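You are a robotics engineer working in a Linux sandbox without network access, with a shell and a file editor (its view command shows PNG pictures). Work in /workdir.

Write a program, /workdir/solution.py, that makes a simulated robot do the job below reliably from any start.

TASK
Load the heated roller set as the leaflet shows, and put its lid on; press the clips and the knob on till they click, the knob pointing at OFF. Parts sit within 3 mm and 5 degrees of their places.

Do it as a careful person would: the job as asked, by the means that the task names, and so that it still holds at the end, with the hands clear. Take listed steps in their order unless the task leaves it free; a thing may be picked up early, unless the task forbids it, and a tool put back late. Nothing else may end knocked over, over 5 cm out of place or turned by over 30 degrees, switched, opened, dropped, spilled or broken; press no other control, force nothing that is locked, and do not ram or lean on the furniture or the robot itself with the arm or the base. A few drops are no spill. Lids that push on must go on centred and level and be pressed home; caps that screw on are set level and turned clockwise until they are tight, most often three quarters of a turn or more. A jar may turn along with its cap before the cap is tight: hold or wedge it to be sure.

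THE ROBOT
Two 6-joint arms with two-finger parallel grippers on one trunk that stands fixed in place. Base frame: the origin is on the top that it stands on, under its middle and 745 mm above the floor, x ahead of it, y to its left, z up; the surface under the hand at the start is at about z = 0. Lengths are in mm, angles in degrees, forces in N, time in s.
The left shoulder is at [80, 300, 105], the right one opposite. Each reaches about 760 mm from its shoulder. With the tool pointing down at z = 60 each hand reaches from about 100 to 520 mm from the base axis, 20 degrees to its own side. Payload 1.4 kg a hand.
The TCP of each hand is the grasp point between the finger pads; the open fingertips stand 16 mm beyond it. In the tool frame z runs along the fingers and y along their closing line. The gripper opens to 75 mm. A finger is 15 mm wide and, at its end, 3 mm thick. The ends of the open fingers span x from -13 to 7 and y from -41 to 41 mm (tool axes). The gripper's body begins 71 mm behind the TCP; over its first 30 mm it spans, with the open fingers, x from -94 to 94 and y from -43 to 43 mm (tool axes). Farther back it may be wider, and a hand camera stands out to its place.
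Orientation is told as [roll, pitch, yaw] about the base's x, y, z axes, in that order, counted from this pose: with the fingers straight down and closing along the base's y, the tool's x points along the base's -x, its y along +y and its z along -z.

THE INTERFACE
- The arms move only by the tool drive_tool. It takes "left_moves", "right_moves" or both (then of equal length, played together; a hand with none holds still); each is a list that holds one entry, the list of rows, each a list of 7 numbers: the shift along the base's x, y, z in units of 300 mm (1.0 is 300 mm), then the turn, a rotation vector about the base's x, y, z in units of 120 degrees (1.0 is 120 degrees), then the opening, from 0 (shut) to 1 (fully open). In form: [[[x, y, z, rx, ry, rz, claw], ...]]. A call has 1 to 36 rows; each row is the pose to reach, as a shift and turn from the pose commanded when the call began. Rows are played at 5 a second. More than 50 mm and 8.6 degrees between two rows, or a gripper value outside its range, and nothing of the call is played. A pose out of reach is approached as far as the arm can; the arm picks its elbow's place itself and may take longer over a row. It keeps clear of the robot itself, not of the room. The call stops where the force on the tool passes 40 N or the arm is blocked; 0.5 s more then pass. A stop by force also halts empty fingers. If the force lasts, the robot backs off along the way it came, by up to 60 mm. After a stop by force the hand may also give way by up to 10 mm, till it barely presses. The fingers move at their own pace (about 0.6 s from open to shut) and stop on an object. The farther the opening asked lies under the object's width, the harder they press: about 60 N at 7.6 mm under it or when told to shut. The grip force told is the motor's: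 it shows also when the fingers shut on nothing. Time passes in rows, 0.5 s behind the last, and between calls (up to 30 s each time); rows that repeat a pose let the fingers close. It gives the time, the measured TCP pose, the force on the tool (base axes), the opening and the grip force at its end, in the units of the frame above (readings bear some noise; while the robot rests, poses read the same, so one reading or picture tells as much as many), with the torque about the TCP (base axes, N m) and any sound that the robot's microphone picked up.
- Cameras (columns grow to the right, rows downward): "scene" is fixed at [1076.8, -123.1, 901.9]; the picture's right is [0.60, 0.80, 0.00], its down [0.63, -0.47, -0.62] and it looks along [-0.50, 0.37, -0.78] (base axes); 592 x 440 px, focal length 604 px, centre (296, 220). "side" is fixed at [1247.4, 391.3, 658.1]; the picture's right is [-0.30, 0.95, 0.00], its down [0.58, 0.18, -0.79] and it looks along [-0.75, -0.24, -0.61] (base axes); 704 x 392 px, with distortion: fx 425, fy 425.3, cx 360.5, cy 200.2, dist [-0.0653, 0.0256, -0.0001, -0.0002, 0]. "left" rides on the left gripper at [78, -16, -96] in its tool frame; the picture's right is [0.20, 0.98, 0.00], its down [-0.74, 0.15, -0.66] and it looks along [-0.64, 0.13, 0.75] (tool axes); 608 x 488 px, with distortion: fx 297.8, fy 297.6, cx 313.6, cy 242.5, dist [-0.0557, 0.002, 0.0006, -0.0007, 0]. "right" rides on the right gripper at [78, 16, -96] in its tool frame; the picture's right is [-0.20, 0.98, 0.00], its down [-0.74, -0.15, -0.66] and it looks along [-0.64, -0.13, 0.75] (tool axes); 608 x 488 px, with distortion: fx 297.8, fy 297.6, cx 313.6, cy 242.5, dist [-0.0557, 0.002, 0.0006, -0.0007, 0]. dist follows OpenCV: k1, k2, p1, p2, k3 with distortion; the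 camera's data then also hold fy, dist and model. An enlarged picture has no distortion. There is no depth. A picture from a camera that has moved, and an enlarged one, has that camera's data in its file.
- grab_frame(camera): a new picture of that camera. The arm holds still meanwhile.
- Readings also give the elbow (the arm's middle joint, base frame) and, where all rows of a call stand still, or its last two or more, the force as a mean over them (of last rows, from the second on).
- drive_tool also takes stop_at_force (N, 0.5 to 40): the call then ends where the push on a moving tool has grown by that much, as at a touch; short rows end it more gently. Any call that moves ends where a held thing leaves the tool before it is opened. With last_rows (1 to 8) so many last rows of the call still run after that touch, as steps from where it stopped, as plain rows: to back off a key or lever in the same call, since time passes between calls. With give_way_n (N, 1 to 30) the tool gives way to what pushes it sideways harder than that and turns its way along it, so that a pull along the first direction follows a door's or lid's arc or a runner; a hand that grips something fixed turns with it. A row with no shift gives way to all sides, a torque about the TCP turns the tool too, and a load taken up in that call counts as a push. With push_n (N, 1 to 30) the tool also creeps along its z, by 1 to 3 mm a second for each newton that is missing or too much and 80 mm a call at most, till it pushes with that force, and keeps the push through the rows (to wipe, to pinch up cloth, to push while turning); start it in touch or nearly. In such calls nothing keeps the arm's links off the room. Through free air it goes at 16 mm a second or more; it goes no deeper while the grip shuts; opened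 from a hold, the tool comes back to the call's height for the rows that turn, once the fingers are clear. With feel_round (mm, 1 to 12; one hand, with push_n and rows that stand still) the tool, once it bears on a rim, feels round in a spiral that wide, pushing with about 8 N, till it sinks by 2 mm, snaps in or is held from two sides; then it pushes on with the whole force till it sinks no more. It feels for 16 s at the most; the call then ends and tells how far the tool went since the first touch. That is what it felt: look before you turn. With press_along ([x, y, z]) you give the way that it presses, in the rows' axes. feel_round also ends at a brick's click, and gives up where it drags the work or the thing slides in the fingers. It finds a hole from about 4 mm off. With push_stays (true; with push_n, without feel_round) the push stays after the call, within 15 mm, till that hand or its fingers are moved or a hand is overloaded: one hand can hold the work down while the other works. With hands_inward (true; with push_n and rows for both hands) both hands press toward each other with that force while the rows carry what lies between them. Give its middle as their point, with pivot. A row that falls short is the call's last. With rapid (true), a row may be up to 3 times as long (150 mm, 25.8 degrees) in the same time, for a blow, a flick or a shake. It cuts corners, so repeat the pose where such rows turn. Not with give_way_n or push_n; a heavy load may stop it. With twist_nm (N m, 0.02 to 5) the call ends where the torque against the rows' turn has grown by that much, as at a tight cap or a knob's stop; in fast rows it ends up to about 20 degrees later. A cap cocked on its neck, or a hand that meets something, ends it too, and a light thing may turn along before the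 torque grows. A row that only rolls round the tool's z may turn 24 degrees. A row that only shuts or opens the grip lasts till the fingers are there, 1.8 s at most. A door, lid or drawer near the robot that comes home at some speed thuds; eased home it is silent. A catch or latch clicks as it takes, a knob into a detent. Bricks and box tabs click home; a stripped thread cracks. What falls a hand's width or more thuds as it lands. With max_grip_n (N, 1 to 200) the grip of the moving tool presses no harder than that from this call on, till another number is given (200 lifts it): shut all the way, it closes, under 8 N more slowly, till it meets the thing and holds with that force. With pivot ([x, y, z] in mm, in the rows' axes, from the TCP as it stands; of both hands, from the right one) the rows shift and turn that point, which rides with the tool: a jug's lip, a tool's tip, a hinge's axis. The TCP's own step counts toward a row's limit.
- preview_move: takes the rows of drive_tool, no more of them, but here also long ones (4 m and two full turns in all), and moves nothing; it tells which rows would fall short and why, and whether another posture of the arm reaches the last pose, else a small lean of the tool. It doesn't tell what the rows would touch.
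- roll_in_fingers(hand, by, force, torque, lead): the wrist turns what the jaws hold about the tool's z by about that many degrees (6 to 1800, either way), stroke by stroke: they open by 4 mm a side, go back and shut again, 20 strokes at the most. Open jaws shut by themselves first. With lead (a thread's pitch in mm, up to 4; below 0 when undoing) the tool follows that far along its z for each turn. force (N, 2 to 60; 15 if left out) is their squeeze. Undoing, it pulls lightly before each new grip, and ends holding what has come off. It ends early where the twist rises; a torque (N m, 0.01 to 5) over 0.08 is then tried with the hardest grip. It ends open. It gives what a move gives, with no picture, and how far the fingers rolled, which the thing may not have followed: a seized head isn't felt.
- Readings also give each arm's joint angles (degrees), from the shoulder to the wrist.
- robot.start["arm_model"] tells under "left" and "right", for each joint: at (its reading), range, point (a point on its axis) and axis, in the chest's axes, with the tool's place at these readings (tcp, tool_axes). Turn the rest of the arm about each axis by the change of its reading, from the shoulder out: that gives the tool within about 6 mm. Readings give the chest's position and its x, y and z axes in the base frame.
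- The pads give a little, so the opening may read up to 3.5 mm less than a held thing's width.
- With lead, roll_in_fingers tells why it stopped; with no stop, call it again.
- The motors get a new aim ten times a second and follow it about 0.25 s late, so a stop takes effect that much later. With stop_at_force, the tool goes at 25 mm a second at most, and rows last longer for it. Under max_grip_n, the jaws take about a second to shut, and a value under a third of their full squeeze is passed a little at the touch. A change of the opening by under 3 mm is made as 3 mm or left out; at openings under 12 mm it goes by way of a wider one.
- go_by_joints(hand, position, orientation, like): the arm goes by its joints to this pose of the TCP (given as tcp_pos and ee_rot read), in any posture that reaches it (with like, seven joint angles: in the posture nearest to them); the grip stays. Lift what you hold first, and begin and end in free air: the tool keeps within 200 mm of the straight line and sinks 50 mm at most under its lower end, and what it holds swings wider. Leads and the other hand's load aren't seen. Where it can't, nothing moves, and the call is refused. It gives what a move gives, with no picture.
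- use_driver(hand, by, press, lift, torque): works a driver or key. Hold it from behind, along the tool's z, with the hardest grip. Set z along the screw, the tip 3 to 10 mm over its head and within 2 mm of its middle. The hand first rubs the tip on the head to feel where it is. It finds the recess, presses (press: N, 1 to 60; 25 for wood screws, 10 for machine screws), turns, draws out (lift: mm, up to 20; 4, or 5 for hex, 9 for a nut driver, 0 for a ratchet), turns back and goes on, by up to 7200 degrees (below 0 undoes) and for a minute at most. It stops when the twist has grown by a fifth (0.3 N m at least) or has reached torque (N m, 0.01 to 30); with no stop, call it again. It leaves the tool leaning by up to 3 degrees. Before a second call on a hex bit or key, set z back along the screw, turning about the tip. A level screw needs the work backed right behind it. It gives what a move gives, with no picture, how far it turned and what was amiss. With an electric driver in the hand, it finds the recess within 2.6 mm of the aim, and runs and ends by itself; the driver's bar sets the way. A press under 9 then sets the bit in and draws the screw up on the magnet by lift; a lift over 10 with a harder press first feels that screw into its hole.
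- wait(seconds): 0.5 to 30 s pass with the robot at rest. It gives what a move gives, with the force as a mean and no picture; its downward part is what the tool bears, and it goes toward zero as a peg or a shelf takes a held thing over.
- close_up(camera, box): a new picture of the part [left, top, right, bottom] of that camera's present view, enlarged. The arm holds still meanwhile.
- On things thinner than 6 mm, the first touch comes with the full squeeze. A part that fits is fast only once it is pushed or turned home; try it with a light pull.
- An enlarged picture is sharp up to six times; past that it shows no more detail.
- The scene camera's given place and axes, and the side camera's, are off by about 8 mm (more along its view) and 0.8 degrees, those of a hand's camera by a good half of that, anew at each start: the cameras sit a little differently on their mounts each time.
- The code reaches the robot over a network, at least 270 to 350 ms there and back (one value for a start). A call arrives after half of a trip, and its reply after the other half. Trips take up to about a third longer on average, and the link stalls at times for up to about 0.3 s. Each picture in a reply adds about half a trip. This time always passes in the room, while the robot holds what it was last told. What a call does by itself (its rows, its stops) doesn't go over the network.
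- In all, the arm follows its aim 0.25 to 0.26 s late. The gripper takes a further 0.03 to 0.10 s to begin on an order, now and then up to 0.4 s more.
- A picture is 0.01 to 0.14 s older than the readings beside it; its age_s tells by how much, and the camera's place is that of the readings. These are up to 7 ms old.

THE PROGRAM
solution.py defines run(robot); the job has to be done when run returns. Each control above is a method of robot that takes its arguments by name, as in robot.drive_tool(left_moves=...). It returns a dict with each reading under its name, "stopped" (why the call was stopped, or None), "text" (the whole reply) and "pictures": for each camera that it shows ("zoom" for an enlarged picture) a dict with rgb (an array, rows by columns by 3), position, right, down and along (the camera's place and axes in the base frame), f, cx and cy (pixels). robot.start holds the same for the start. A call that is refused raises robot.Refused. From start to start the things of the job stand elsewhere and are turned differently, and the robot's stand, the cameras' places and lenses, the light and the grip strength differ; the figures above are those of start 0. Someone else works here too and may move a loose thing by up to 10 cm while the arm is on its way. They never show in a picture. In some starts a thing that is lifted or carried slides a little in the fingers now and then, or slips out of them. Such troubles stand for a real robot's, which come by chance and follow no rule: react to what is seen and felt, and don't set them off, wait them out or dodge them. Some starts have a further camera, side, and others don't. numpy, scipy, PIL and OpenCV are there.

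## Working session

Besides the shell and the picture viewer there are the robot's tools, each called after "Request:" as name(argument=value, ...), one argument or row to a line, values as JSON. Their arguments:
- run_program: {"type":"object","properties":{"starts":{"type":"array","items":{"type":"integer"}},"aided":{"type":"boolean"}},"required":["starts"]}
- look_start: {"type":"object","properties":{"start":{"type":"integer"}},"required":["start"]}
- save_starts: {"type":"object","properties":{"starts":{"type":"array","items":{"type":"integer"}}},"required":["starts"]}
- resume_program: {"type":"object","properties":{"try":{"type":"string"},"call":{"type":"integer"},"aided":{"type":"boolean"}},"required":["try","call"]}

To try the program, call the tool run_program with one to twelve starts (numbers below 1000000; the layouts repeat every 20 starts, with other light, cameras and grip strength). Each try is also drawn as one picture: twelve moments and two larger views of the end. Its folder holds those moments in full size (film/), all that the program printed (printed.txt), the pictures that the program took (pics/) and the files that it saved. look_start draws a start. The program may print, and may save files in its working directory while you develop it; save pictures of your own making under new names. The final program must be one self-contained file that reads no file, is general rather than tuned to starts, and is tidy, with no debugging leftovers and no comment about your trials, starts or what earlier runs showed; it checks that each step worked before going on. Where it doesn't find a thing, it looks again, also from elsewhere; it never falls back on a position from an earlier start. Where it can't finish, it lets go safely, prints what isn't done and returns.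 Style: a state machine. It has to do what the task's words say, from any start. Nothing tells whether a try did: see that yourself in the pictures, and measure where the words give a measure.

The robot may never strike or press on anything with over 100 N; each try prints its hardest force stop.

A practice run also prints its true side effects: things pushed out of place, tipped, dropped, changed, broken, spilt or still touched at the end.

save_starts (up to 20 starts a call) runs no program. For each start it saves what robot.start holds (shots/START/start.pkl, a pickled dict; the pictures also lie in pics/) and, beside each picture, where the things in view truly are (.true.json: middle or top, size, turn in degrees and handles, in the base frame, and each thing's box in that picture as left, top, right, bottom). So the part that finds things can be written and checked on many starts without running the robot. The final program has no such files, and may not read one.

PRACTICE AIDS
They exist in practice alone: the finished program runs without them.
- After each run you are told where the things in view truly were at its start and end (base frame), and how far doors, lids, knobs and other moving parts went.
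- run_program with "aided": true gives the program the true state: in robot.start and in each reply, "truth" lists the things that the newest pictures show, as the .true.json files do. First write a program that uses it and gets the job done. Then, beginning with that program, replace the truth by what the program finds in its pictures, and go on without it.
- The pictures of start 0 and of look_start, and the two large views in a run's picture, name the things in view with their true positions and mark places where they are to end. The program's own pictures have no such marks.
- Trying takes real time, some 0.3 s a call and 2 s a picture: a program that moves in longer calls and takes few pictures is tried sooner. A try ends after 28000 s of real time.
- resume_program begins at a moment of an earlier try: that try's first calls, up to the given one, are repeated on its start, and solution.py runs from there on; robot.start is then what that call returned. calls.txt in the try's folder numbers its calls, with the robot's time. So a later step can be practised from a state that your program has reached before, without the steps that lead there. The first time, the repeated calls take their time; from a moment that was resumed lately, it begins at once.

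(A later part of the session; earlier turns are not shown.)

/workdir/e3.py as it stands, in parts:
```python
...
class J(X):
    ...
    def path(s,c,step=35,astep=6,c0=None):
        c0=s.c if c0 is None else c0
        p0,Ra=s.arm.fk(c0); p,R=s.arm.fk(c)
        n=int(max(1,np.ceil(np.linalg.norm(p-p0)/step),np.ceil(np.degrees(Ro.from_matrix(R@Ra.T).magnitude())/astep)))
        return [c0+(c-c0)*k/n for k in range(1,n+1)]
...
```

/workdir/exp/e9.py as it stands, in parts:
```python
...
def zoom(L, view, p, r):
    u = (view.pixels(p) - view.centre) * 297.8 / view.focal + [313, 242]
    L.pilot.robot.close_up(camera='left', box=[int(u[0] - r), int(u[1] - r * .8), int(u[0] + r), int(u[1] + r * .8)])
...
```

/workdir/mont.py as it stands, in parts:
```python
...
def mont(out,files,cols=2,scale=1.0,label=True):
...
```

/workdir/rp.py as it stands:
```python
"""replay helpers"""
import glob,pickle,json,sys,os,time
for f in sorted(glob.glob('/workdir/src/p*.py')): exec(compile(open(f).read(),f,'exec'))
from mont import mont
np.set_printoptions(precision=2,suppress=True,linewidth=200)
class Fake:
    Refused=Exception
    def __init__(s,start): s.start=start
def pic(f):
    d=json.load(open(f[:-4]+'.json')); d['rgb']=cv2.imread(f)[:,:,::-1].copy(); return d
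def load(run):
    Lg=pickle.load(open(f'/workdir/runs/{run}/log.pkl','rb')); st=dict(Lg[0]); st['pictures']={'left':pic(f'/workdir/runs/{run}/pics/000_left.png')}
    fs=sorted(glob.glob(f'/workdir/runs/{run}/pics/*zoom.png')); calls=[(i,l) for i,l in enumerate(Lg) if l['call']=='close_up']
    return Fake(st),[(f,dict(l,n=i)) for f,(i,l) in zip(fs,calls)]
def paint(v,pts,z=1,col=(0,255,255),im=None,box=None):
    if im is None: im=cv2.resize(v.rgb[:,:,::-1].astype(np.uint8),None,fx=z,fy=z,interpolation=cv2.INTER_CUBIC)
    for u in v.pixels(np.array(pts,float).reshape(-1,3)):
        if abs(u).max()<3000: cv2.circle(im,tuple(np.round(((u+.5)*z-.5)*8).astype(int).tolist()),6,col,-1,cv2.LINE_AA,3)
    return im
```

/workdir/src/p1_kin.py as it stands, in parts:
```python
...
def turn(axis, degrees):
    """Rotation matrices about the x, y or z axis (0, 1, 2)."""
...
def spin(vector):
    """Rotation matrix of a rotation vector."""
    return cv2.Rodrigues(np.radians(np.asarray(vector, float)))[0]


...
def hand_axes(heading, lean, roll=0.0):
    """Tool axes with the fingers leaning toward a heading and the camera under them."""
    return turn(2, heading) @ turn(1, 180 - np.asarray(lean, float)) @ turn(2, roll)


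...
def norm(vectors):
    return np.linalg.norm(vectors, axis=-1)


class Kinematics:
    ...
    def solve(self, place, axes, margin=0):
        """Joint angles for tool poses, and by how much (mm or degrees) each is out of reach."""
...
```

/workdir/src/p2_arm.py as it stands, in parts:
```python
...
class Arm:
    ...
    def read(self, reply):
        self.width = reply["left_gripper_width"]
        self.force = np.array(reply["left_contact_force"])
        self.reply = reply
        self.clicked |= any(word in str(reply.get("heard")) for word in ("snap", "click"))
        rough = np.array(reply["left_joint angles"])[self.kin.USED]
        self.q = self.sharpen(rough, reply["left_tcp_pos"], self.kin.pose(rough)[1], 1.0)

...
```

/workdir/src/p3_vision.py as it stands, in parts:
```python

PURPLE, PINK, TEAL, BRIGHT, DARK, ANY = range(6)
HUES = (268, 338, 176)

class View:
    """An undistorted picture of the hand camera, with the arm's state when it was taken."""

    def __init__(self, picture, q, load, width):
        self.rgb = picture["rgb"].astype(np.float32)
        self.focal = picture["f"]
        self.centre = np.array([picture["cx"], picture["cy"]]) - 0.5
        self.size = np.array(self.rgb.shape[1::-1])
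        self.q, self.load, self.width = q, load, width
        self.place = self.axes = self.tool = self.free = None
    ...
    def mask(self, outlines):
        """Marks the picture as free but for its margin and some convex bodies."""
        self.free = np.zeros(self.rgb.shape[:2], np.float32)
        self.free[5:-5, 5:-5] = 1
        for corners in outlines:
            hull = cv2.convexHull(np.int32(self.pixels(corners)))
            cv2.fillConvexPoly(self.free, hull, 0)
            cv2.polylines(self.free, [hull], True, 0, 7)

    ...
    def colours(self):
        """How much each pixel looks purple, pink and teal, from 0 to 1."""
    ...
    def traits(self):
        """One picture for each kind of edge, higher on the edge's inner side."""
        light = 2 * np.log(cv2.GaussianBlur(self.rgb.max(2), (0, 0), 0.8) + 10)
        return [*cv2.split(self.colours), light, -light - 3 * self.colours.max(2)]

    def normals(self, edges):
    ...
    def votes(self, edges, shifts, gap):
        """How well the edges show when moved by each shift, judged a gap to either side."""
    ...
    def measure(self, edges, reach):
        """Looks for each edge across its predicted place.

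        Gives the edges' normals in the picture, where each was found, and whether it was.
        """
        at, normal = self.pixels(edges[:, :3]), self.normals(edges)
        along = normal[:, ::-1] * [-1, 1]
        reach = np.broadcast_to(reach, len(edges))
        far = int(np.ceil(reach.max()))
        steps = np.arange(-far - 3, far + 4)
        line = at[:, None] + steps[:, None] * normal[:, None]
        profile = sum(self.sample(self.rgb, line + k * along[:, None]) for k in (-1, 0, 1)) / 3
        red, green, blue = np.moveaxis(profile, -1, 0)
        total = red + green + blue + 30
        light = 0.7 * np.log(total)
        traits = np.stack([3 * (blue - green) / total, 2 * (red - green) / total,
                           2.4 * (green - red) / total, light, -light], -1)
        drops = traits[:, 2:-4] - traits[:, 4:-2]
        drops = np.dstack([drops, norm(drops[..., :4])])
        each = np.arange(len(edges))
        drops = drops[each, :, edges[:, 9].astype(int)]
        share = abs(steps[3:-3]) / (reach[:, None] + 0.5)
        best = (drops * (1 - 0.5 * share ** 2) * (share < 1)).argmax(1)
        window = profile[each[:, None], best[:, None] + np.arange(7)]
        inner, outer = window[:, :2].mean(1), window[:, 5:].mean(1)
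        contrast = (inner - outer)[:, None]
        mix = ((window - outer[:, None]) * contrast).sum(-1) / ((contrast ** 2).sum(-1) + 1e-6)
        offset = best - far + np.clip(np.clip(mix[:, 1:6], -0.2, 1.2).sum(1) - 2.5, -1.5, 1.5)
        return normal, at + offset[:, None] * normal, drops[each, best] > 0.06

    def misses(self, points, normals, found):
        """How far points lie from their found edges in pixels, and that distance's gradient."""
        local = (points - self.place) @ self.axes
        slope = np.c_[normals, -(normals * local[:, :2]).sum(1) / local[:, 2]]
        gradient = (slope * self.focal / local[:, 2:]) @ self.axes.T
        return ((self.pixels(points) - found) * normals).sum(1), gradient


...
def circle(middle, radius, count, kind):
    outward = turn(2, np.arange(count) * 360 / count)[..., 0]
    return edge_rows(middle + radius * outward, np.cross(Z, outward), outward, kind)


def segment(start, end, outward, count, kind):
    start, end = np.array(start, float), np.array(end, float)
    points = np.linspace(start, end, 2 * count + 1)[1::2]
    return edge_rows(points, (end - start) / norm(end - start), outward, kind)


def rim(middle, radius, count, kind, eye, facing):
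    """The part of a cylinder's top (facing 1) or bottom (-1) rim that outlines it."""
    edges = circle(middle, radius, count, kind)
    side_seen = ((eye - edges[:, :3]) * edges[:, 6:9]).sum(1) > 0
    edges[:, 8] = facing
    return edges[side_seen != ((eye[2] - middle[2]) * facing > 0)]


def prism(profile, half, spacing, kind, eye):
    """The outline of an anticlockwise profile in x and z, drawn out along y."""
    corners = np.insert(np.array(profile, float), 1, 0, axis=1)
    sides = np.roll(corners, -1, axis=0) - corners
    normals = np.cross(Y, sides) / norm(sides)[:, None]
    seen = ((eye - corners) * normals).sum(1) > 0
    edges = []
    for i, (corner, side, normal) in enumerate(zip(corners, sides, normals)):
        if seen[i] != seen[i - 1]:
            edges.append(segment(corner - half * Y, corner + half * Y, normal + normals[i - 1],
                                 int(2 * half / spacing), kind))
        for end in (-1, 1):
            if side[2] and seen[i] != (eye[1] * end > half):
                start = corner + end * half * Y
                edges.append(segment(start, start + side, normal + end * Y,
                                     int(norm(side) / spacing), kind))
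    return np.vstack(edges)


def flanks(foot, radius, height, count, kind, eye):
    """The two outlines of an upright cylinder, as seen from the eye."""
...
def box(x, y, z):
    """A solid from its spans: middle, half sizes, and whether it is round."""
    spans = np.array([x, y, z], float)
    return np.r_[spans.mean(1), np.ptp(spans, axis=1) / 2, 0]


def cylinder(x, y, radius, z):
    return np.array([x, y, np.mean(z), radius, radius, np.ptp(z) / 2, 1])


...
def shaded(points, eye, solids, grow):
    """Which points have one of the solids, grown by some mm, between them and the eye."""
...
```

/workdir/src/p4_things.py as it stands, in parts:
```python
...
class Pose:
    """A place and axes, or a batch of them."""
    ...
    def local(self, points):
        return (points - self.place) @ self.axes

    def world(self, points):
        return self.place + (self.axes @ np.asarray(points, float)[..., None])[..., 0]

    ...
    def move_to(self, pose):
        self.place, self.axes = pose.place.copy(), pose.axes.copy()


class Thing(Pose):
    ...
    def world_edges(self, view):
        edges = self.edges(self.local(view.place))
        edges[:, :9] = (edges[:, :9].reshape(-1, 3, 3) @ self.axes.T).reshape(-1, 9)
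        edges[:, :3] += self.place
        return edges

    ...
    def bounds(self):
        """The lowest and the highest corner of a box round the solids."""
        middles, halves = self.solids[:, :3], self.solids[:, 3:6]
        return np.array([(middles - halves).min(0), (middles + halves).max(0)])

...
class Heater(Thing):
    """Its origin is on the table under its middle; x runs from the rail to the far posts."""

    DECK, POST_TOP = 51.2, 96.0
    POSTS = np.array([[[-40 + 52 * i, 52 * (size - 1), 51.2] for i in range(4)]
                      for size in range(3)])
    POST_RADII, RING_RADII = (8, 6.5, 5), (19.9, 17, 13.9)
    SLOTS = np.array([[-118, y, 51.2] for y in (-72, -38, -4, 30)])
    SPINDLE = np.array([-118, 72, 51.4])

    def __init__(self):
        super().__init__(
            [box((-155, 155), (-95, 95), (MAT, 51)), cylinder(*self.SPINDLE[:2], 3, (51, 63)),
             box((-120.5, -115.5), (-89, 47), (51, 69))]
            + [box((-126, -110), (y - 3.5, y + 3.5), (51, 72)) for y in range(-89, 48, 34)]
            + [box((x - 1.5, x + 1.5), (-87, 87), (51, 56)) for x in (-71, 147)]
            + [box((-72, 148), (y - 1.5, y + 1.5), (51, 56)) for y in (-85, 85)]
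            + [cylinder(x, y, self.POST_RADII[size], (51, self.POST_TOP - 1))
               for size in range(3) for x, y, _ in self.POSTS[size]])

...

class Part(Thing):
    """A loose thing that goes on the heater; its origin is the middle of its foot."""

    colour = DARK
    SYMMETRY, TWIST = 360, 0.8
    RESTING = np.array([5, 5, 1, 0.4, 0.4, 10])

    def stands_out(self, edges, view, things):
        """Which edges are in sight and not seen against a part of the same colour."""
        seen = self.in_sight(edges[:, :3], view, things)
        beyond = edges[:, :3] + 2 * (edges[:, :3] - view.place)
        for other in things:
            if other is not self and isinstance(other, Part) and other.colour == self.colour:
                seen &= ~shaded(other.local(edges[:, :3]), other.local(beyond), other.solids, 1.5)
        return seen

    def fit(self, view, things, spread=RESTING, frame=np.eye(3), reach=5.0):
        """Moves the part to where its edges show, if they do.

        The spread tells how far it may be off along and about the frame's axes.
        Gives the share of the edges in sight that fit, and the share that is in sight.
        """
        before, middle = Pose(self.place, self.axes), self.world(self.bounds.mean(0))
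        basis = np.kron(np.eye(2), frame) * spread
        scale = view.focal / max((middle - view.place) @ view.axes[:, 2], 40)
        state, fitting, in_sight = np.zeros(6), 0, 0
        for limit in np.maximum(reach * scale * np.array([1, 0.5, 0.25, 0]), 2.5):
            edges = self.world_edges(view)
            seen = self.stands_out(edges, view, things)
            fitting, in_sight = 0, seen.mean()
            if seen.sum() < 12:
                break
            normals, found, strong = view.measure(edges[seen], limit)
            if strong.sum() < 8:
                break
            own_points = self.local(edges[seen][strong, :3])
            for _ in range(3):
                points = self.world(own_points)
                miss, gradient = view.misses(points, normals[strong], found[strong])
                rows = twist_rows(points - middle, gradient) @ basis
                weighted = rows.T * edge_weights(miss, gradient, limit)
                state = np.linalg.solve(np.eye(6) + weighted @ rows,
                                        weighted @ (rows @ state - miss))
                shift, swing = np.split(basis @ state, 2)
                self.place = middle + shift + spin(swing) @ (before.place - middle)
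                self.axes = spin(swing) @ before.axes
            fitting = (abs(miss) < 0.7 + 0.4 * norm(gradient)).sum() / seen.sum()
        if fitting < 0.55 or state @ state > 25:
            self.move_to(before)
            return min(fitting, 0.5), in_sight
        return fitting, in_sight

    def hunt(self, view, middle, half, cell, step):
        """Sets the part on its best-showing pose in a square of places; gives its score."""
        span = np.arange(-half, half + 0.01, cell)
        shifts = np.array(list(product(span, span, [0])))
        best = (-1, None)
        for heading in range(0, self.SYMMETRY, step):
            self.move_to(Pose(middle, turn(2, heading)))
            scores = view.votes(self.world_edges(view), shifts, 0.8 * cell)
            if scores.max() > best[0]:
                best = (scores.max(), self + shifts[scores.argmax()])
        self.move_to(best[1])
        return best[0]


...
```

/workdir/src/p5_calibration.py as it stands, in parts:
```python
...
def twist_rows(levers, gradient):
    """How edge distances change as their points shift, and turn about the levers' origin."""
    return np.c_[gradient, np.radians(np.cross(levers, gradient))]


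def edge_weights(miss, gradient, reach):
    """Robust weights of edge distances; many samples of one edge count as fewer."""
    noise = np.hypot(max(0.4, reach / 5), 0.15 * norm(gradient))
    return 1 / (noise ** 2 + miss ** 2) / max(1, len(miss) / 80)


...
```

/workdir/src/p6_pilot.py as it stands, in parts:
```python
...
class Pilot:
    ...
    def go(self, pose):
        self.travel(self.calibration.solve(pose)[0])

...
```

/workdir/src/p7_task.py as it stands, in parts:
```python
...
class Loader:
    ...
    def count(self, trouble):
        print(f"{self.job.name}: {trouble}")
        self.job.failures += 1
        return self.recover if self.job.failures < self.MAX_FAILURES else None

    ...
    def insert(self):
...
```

```bash
cd /workdir && cp -r src /tmp/src_ctx4
python3 - <<'E'
import re
def sub(f,a,b,n=1):
    s=open(f).read(); assert s.count(a)>=1,(f,a); s=s.replace(a,b) if n==0 else s.replace(a,b,n); open(f,'w').write(s)
f='src/p3_vision.py'
sub(f,"PURPLE, PINK, TEAL, BRIGHT, DARK, ANY = range(6)","PURPLE, PINK, TEAL, BRIGHT, DARK, TINT, ANY = range(7)")
sub(f,"cv2.polylines(self.free, [hull], True, 0, 7)","cv2.polylines(self.free, [hull], True, 0, int(3 + self.focal / 60))")
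sub(f,"""        return [*cv2.split(self.colours), light, -light - 3 * self.colours.max(2)]
""","""        return [*cv2.split(self.colours), light, -light - 3 * self.colours.max(2),
                2.5 * tint(cv2.GaussianBlur(self.rgb, (0, 0), 1.2))]
""")
sub(f,"2.4 * (green - red) / total, light, -light], -1)","2.4 * (green - red) / total, light, -light, tint(profile)], -1)")
sub(f,'''class View:
''','''def tint(rgb):
    """How much green is missing: what the clear lid does to whatever is seen through it."""
    return 3 * (rgb[..., 0] + rgb[..., 2] - 2 * rgb[..., 1]) / (rgb.sum(-1) + 30)


class View:
''')
sub(f,'''def prism(profile, half, spacing, kind, eye):
    """The outline of an anticlockwise profile in x and z, drawn out along y."""''','''def prism(profile, half, spacing, kind, eye, closed):
    """The outline of an anticlockwise profile in x and z, drawn out along y.

    Unless it is closed, the profile's level sides are gaps.
    """''')
sub(f,"if side[2] and seen[i]","if (closed or side[2]) and seen[i]")

f='src/p4_things.py'
sub(f,"""            + [box((x - 1.5, x + 1.5), (-87, 87), (51, 56)) for x in (-71, 147)]
            + [box((-72, 148), (y - 1.5, y + 1.5), (51, 56)) for y in (-85, 85)]
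""","""            + [box((x - 1, x + 1), (-86, 86), (51, 57.5)) for x in (-73, 149)]
            + [box((-74, 150), (y - 1, y + 1), (51, 57.5)) for y in (-85.3, 85.3)]
""")
sub(f,"""    SPINDLE = np.array([-118, 72, 51.4])
""","""    SPINDLE, LID_SEAT = np.array([-118, 72, 51.4]), np.array([38, 0, 51.2])
""")
sub(f,"cylinder(*self.SPINDLE[:2], 3, (51, 63))","cylinder(*self.SPINDLE[:2], 3, (51, 64))")
s=open(f).read()
s=s[:s.index("class Part(Thing):")]+'''class Part(Thing):
    """A loose thing that goes on the heater; its origin is the middle of its foot.

    SYMMETRY: the turn that leaves it alike. TWIST: how far it may turn in the fingers.
    GRASP, LEANS, SPINS: where the TCP takes it, and from which ways.
    HOVER, ENTRY: the heights over its seat at which it is clear, and meets what guides it.
    DEPTHS: the heights over its seat between which it may be let go.
    RELEASE: how far the fingers then open. LEVER: the mm that a degree of turn counts for.
    """

    colour, weight = DARK, 0.0
    SYMMETRY, TWIST, LEVER, CLICKS = 360, 0.8, 0.35, False
    CELL, TURN_STEP = 4, 30
    RESTING = np.array([5, 5, 1, 0.4, 0.4, 10])

    @property
    def middle(self):
        return self.world(self.bounds.mean(0))

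    def grasps(self):
        """Tool poses in the part's axes, by lean and spin, with those two angles."""
        leans, spins = np.meshgrid(self.LEANS, self.SPINS, indexing="ij")
        return Pose(turn(2, spins) @ self.GRASP, hand_axes(spins, leans)), leans, spins

    def stands_out(self, edges, view, things):
        """Which edges are in sight and not seen against a part of the same colour."""
        seen = self.in_sight(edges[:, :3], view, things)
        beyond = edges[:, :3] + 2 * (edges[:, :3] - view.place)
        for other in things:
            if other is not self and isinstance(other, Part) and other.colour == self.colour:
                seen &= ~shaded(other.local(edges[:, :3]), other.local(beyond), other.solids, 1.5)
        return seen

    def fit(self, view, things, spread=RESTING, frame=np.eye(3), reach=5.0):
        """Moves the part to where its edges show, if they do.

        The spread tells how far it may be off along and about the frame's axes.
        Gives the share of the edges in sight that fit, and how well it is in sight.
        """
        before, middle = self + 0, self.middle
        basis = np.kron(np.eye(2), frame) * spread
        scale = view.focal / max(norm(middle - view.place), 40)
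        state, fitting, in_sight = np.zeros(6), 0, 0
        for limit in np.maximum(reach * scale * np.array([1, 0.5, 0.25, 0]), 2.5):
            edges = self.world_edges(view)
            seen = self.stands_out(edges, view, things)
            fitting, in_sight = 0, seen.sum() / min(len(edges), 60)
            if seen.sum() < 12:
                break
            normals, found, strong = view.measure(edges[seen], limit)
            if strong.sum() < 8:
                break
            own_points = self.local(edges[seen][strong, :3])
            for _ in range(3):
                points = self.world(own_points)
                miss, gradient = view.misses(points, normals[strong], found[strong])
                rows = twist_rows(points - middle, gradient) @ basis
                weighted = rows.T * edge_weights(miss, gradient, limit)
                state = np.linalg.solve(np.eye(6) + weighted @ rows,
                                        weighted @ (rows @ state - miss))
                shift, swing = np.split(basis @ state, 2)
                self.place = middle + shift + spin(swing) @ (before.place - middle)
                self.axes = spin(swing) @ before.axes
            fitting = (abs(miss) < 0.7 + 0.4 * norm(gradient)).sum() / seen.sum()
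        if fitting < 0.55 or state @ state > 25:
            self.move_to(before)
            return min(fitting, 0.5), in_sight
        return fitting, in_sight

    def hunt(self, view, middle, half, cell, step):
        """Sets the part on its best-showing pose in a square of places; gives its score."""
        span = np.arange(-half, half + 0.01, cell)
        shifts = np.array(list(product(span, span, [0])))
        best = (-1, None)
        for heading in np.arange(0, self.SYMMETRY, step):
            self.move_to(Pose(middle, turn(2, heading)))
            scores = view.votes(self.world_edges(view), shifts, 0.8 * cell)
            if scores.max() > best[0]:
                best = (scores.max(), self + shifts[scores.argmax()])
        self.move_to(best[1])
        return best[0]


class Roller(Part):
    SYMMETRY, HEIGHT = 10, 62.0
    GRASP, LEANS, SPINS = np.array([0, 0, 52]), range(20, 73, 4), range(0, 360, 10)
    HOVER, ENTRY, DEPTHS, RELEASE = 54, 45, (4, 30), 10

    def __init__(self, size):
        self.colour, self.radius = size, 16.5 - 3 * size
        self.width = 2 * self.radius
        self.name = ("large", "medium", "small")[size] + " roller"
        super().__init__([cylinder(0, 0, self.radius, (0, self.HEIGHT))])

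    def edges(self, eye):
        top = self.HEIGHT * Z
        edges = [rim(top, self.radius, 24, self.colour, eye, 1),
                 rim(0 * Z, self.radius, 24, self.colour, eye, -1),
                 flanks(9 * Z, self.radius - 1.2, 42, 9, self.colour, eye)]
        if eye[2] - self.HEIGHT > 0.35 * norm(eye[:2]):
            edges.append(circle(top, 3.1, 8, BRIGHT))
        return np.vstack(edges)


class Clip(Part):
    """Its jaws face each other along x; the slot between them runs along y."""

    name, width = "clip", 24.0
    SYMMETRY, CLICKS = 180, True
    GRASP, LEANS, SPINS = np.array([-4, 0, 33]), range(16, 61, 4), (0, 180)
    HOVER, ENTRY, DEPTHS, RELEASE = 30, 21, (6, 12), 3
    PRESS = Pose([-3, 0, 40], hand_axes(0, 13))
    PROFILE = [(10.4, 0), (10.4, 9), (8.5, 17), (8.25, 36),
               (-8.25, 36), (-8.5, 17), (-10.4, 9), (-10.4, 0)]

    def __init__(self):
        super().__init__([box((-10, 10), (-12, 12), (0, 14)),
                          box((-8.4, 8.4), (-12, 12), (14, 36))])

    def edges(self, eye):
        return prism(self.PROFILE, 12, 2.5, DARK, eye, closed=False)


class Knob(Part):
    """Its pointer lies along x."""

    name, width = "knob", 26.5
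    HEIGHT, RADIUS, TWIST, CLICKS, TURN_STEP = 16.8, 13.25, 4, True, 360
    GRASP, LEANS, SPINS = np.array([-2, 0, 20]), (12, 16), range(0, 360, 10)
    HOVER, ENTRY, DEPTHS, RELEASE = 22, 12.6, (2, 2), 8
    PRESS = Pose([-2, 0, 20], hand_axes(0, 13))

    def __init__(self):
        super().__init__([cylinder(0, 0, self.RADIUS, (0, self.HEIGHT))])

    def edges(self, eye):
        top = self.HEIGHT * Z
        return np.vstack(
            [rim(top, self.RADIUS - 0.3, 28, DARK, eye, 1),
             rim(0 * Z, self.RADIUS, 28, DARK, eye, -1),
             flanks(Z, self.RADIUS, self.HEIGHT - 2, 4, DARK, eye),
             segment(top + [1.3, -1, 0], top + [1.3, 1, 0], -X, 2, BRIGHT)]
            + [segment(top + [2, 1.3 * side, 0], top + [12, 1.3 * side, 0], side * Y, 8, BRIGHT)
               for side in (-1, 1)])


class Lid(Part):
    """A clear box, long along x, with a handle of a stem and a head on its top."""

    name, width, colour, weight = "lid", 28.0, TINT, 1.5
    SYMMETRY, TWIST, LEVER, CELL, TURN_STEP = 180, 1.5, 1.6, 8, 6
    GRASP, LEANS, SPINS = np.array([0, 0, 94]), range(24, 53, 4), range(0, 360, 10)
    HOVER, ENTRY, DEPTHS, RELEASE = 78, 7.5, (-1, -1), 16
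    TOP, HEAD = 72.0, 96.0

    def __init__(self):
        super().__init__([box((-107, 107), (-81, 81), (0, self.TOP)),
                          cylinder(0, 0, 11, (self.TOP, 90)), cylinder(0, 0, 14, (90, self.HEAD))])

    def edges(self, eye):
        profile = [(107, 0), (107, self.TOP), (-107, self.TOP), (-107, 0)]
        return np.vstack([prism(profile, 81, 9, TINT, eye, closed=True),
                          flanks((self.TOP + 1) * Z, 11, 11, 5, TINT, eye),
                          rim((self.HEAD - 1) * Z, 13.6, 32, TINT, eye, 1)])
'''
open(f,'w').write(s)
E
python3 - <<'E'
import os,sys; os.chdir('/workdir'); sys.path.insert(0,'.')
from ms import *
import glob
fs=sorted(glob.glob('runs/004_start15/pics/*zoom.png')); print(len(fs)); 
mont('v/a.png',fs,5,0.4)
E
```

```text
20
```

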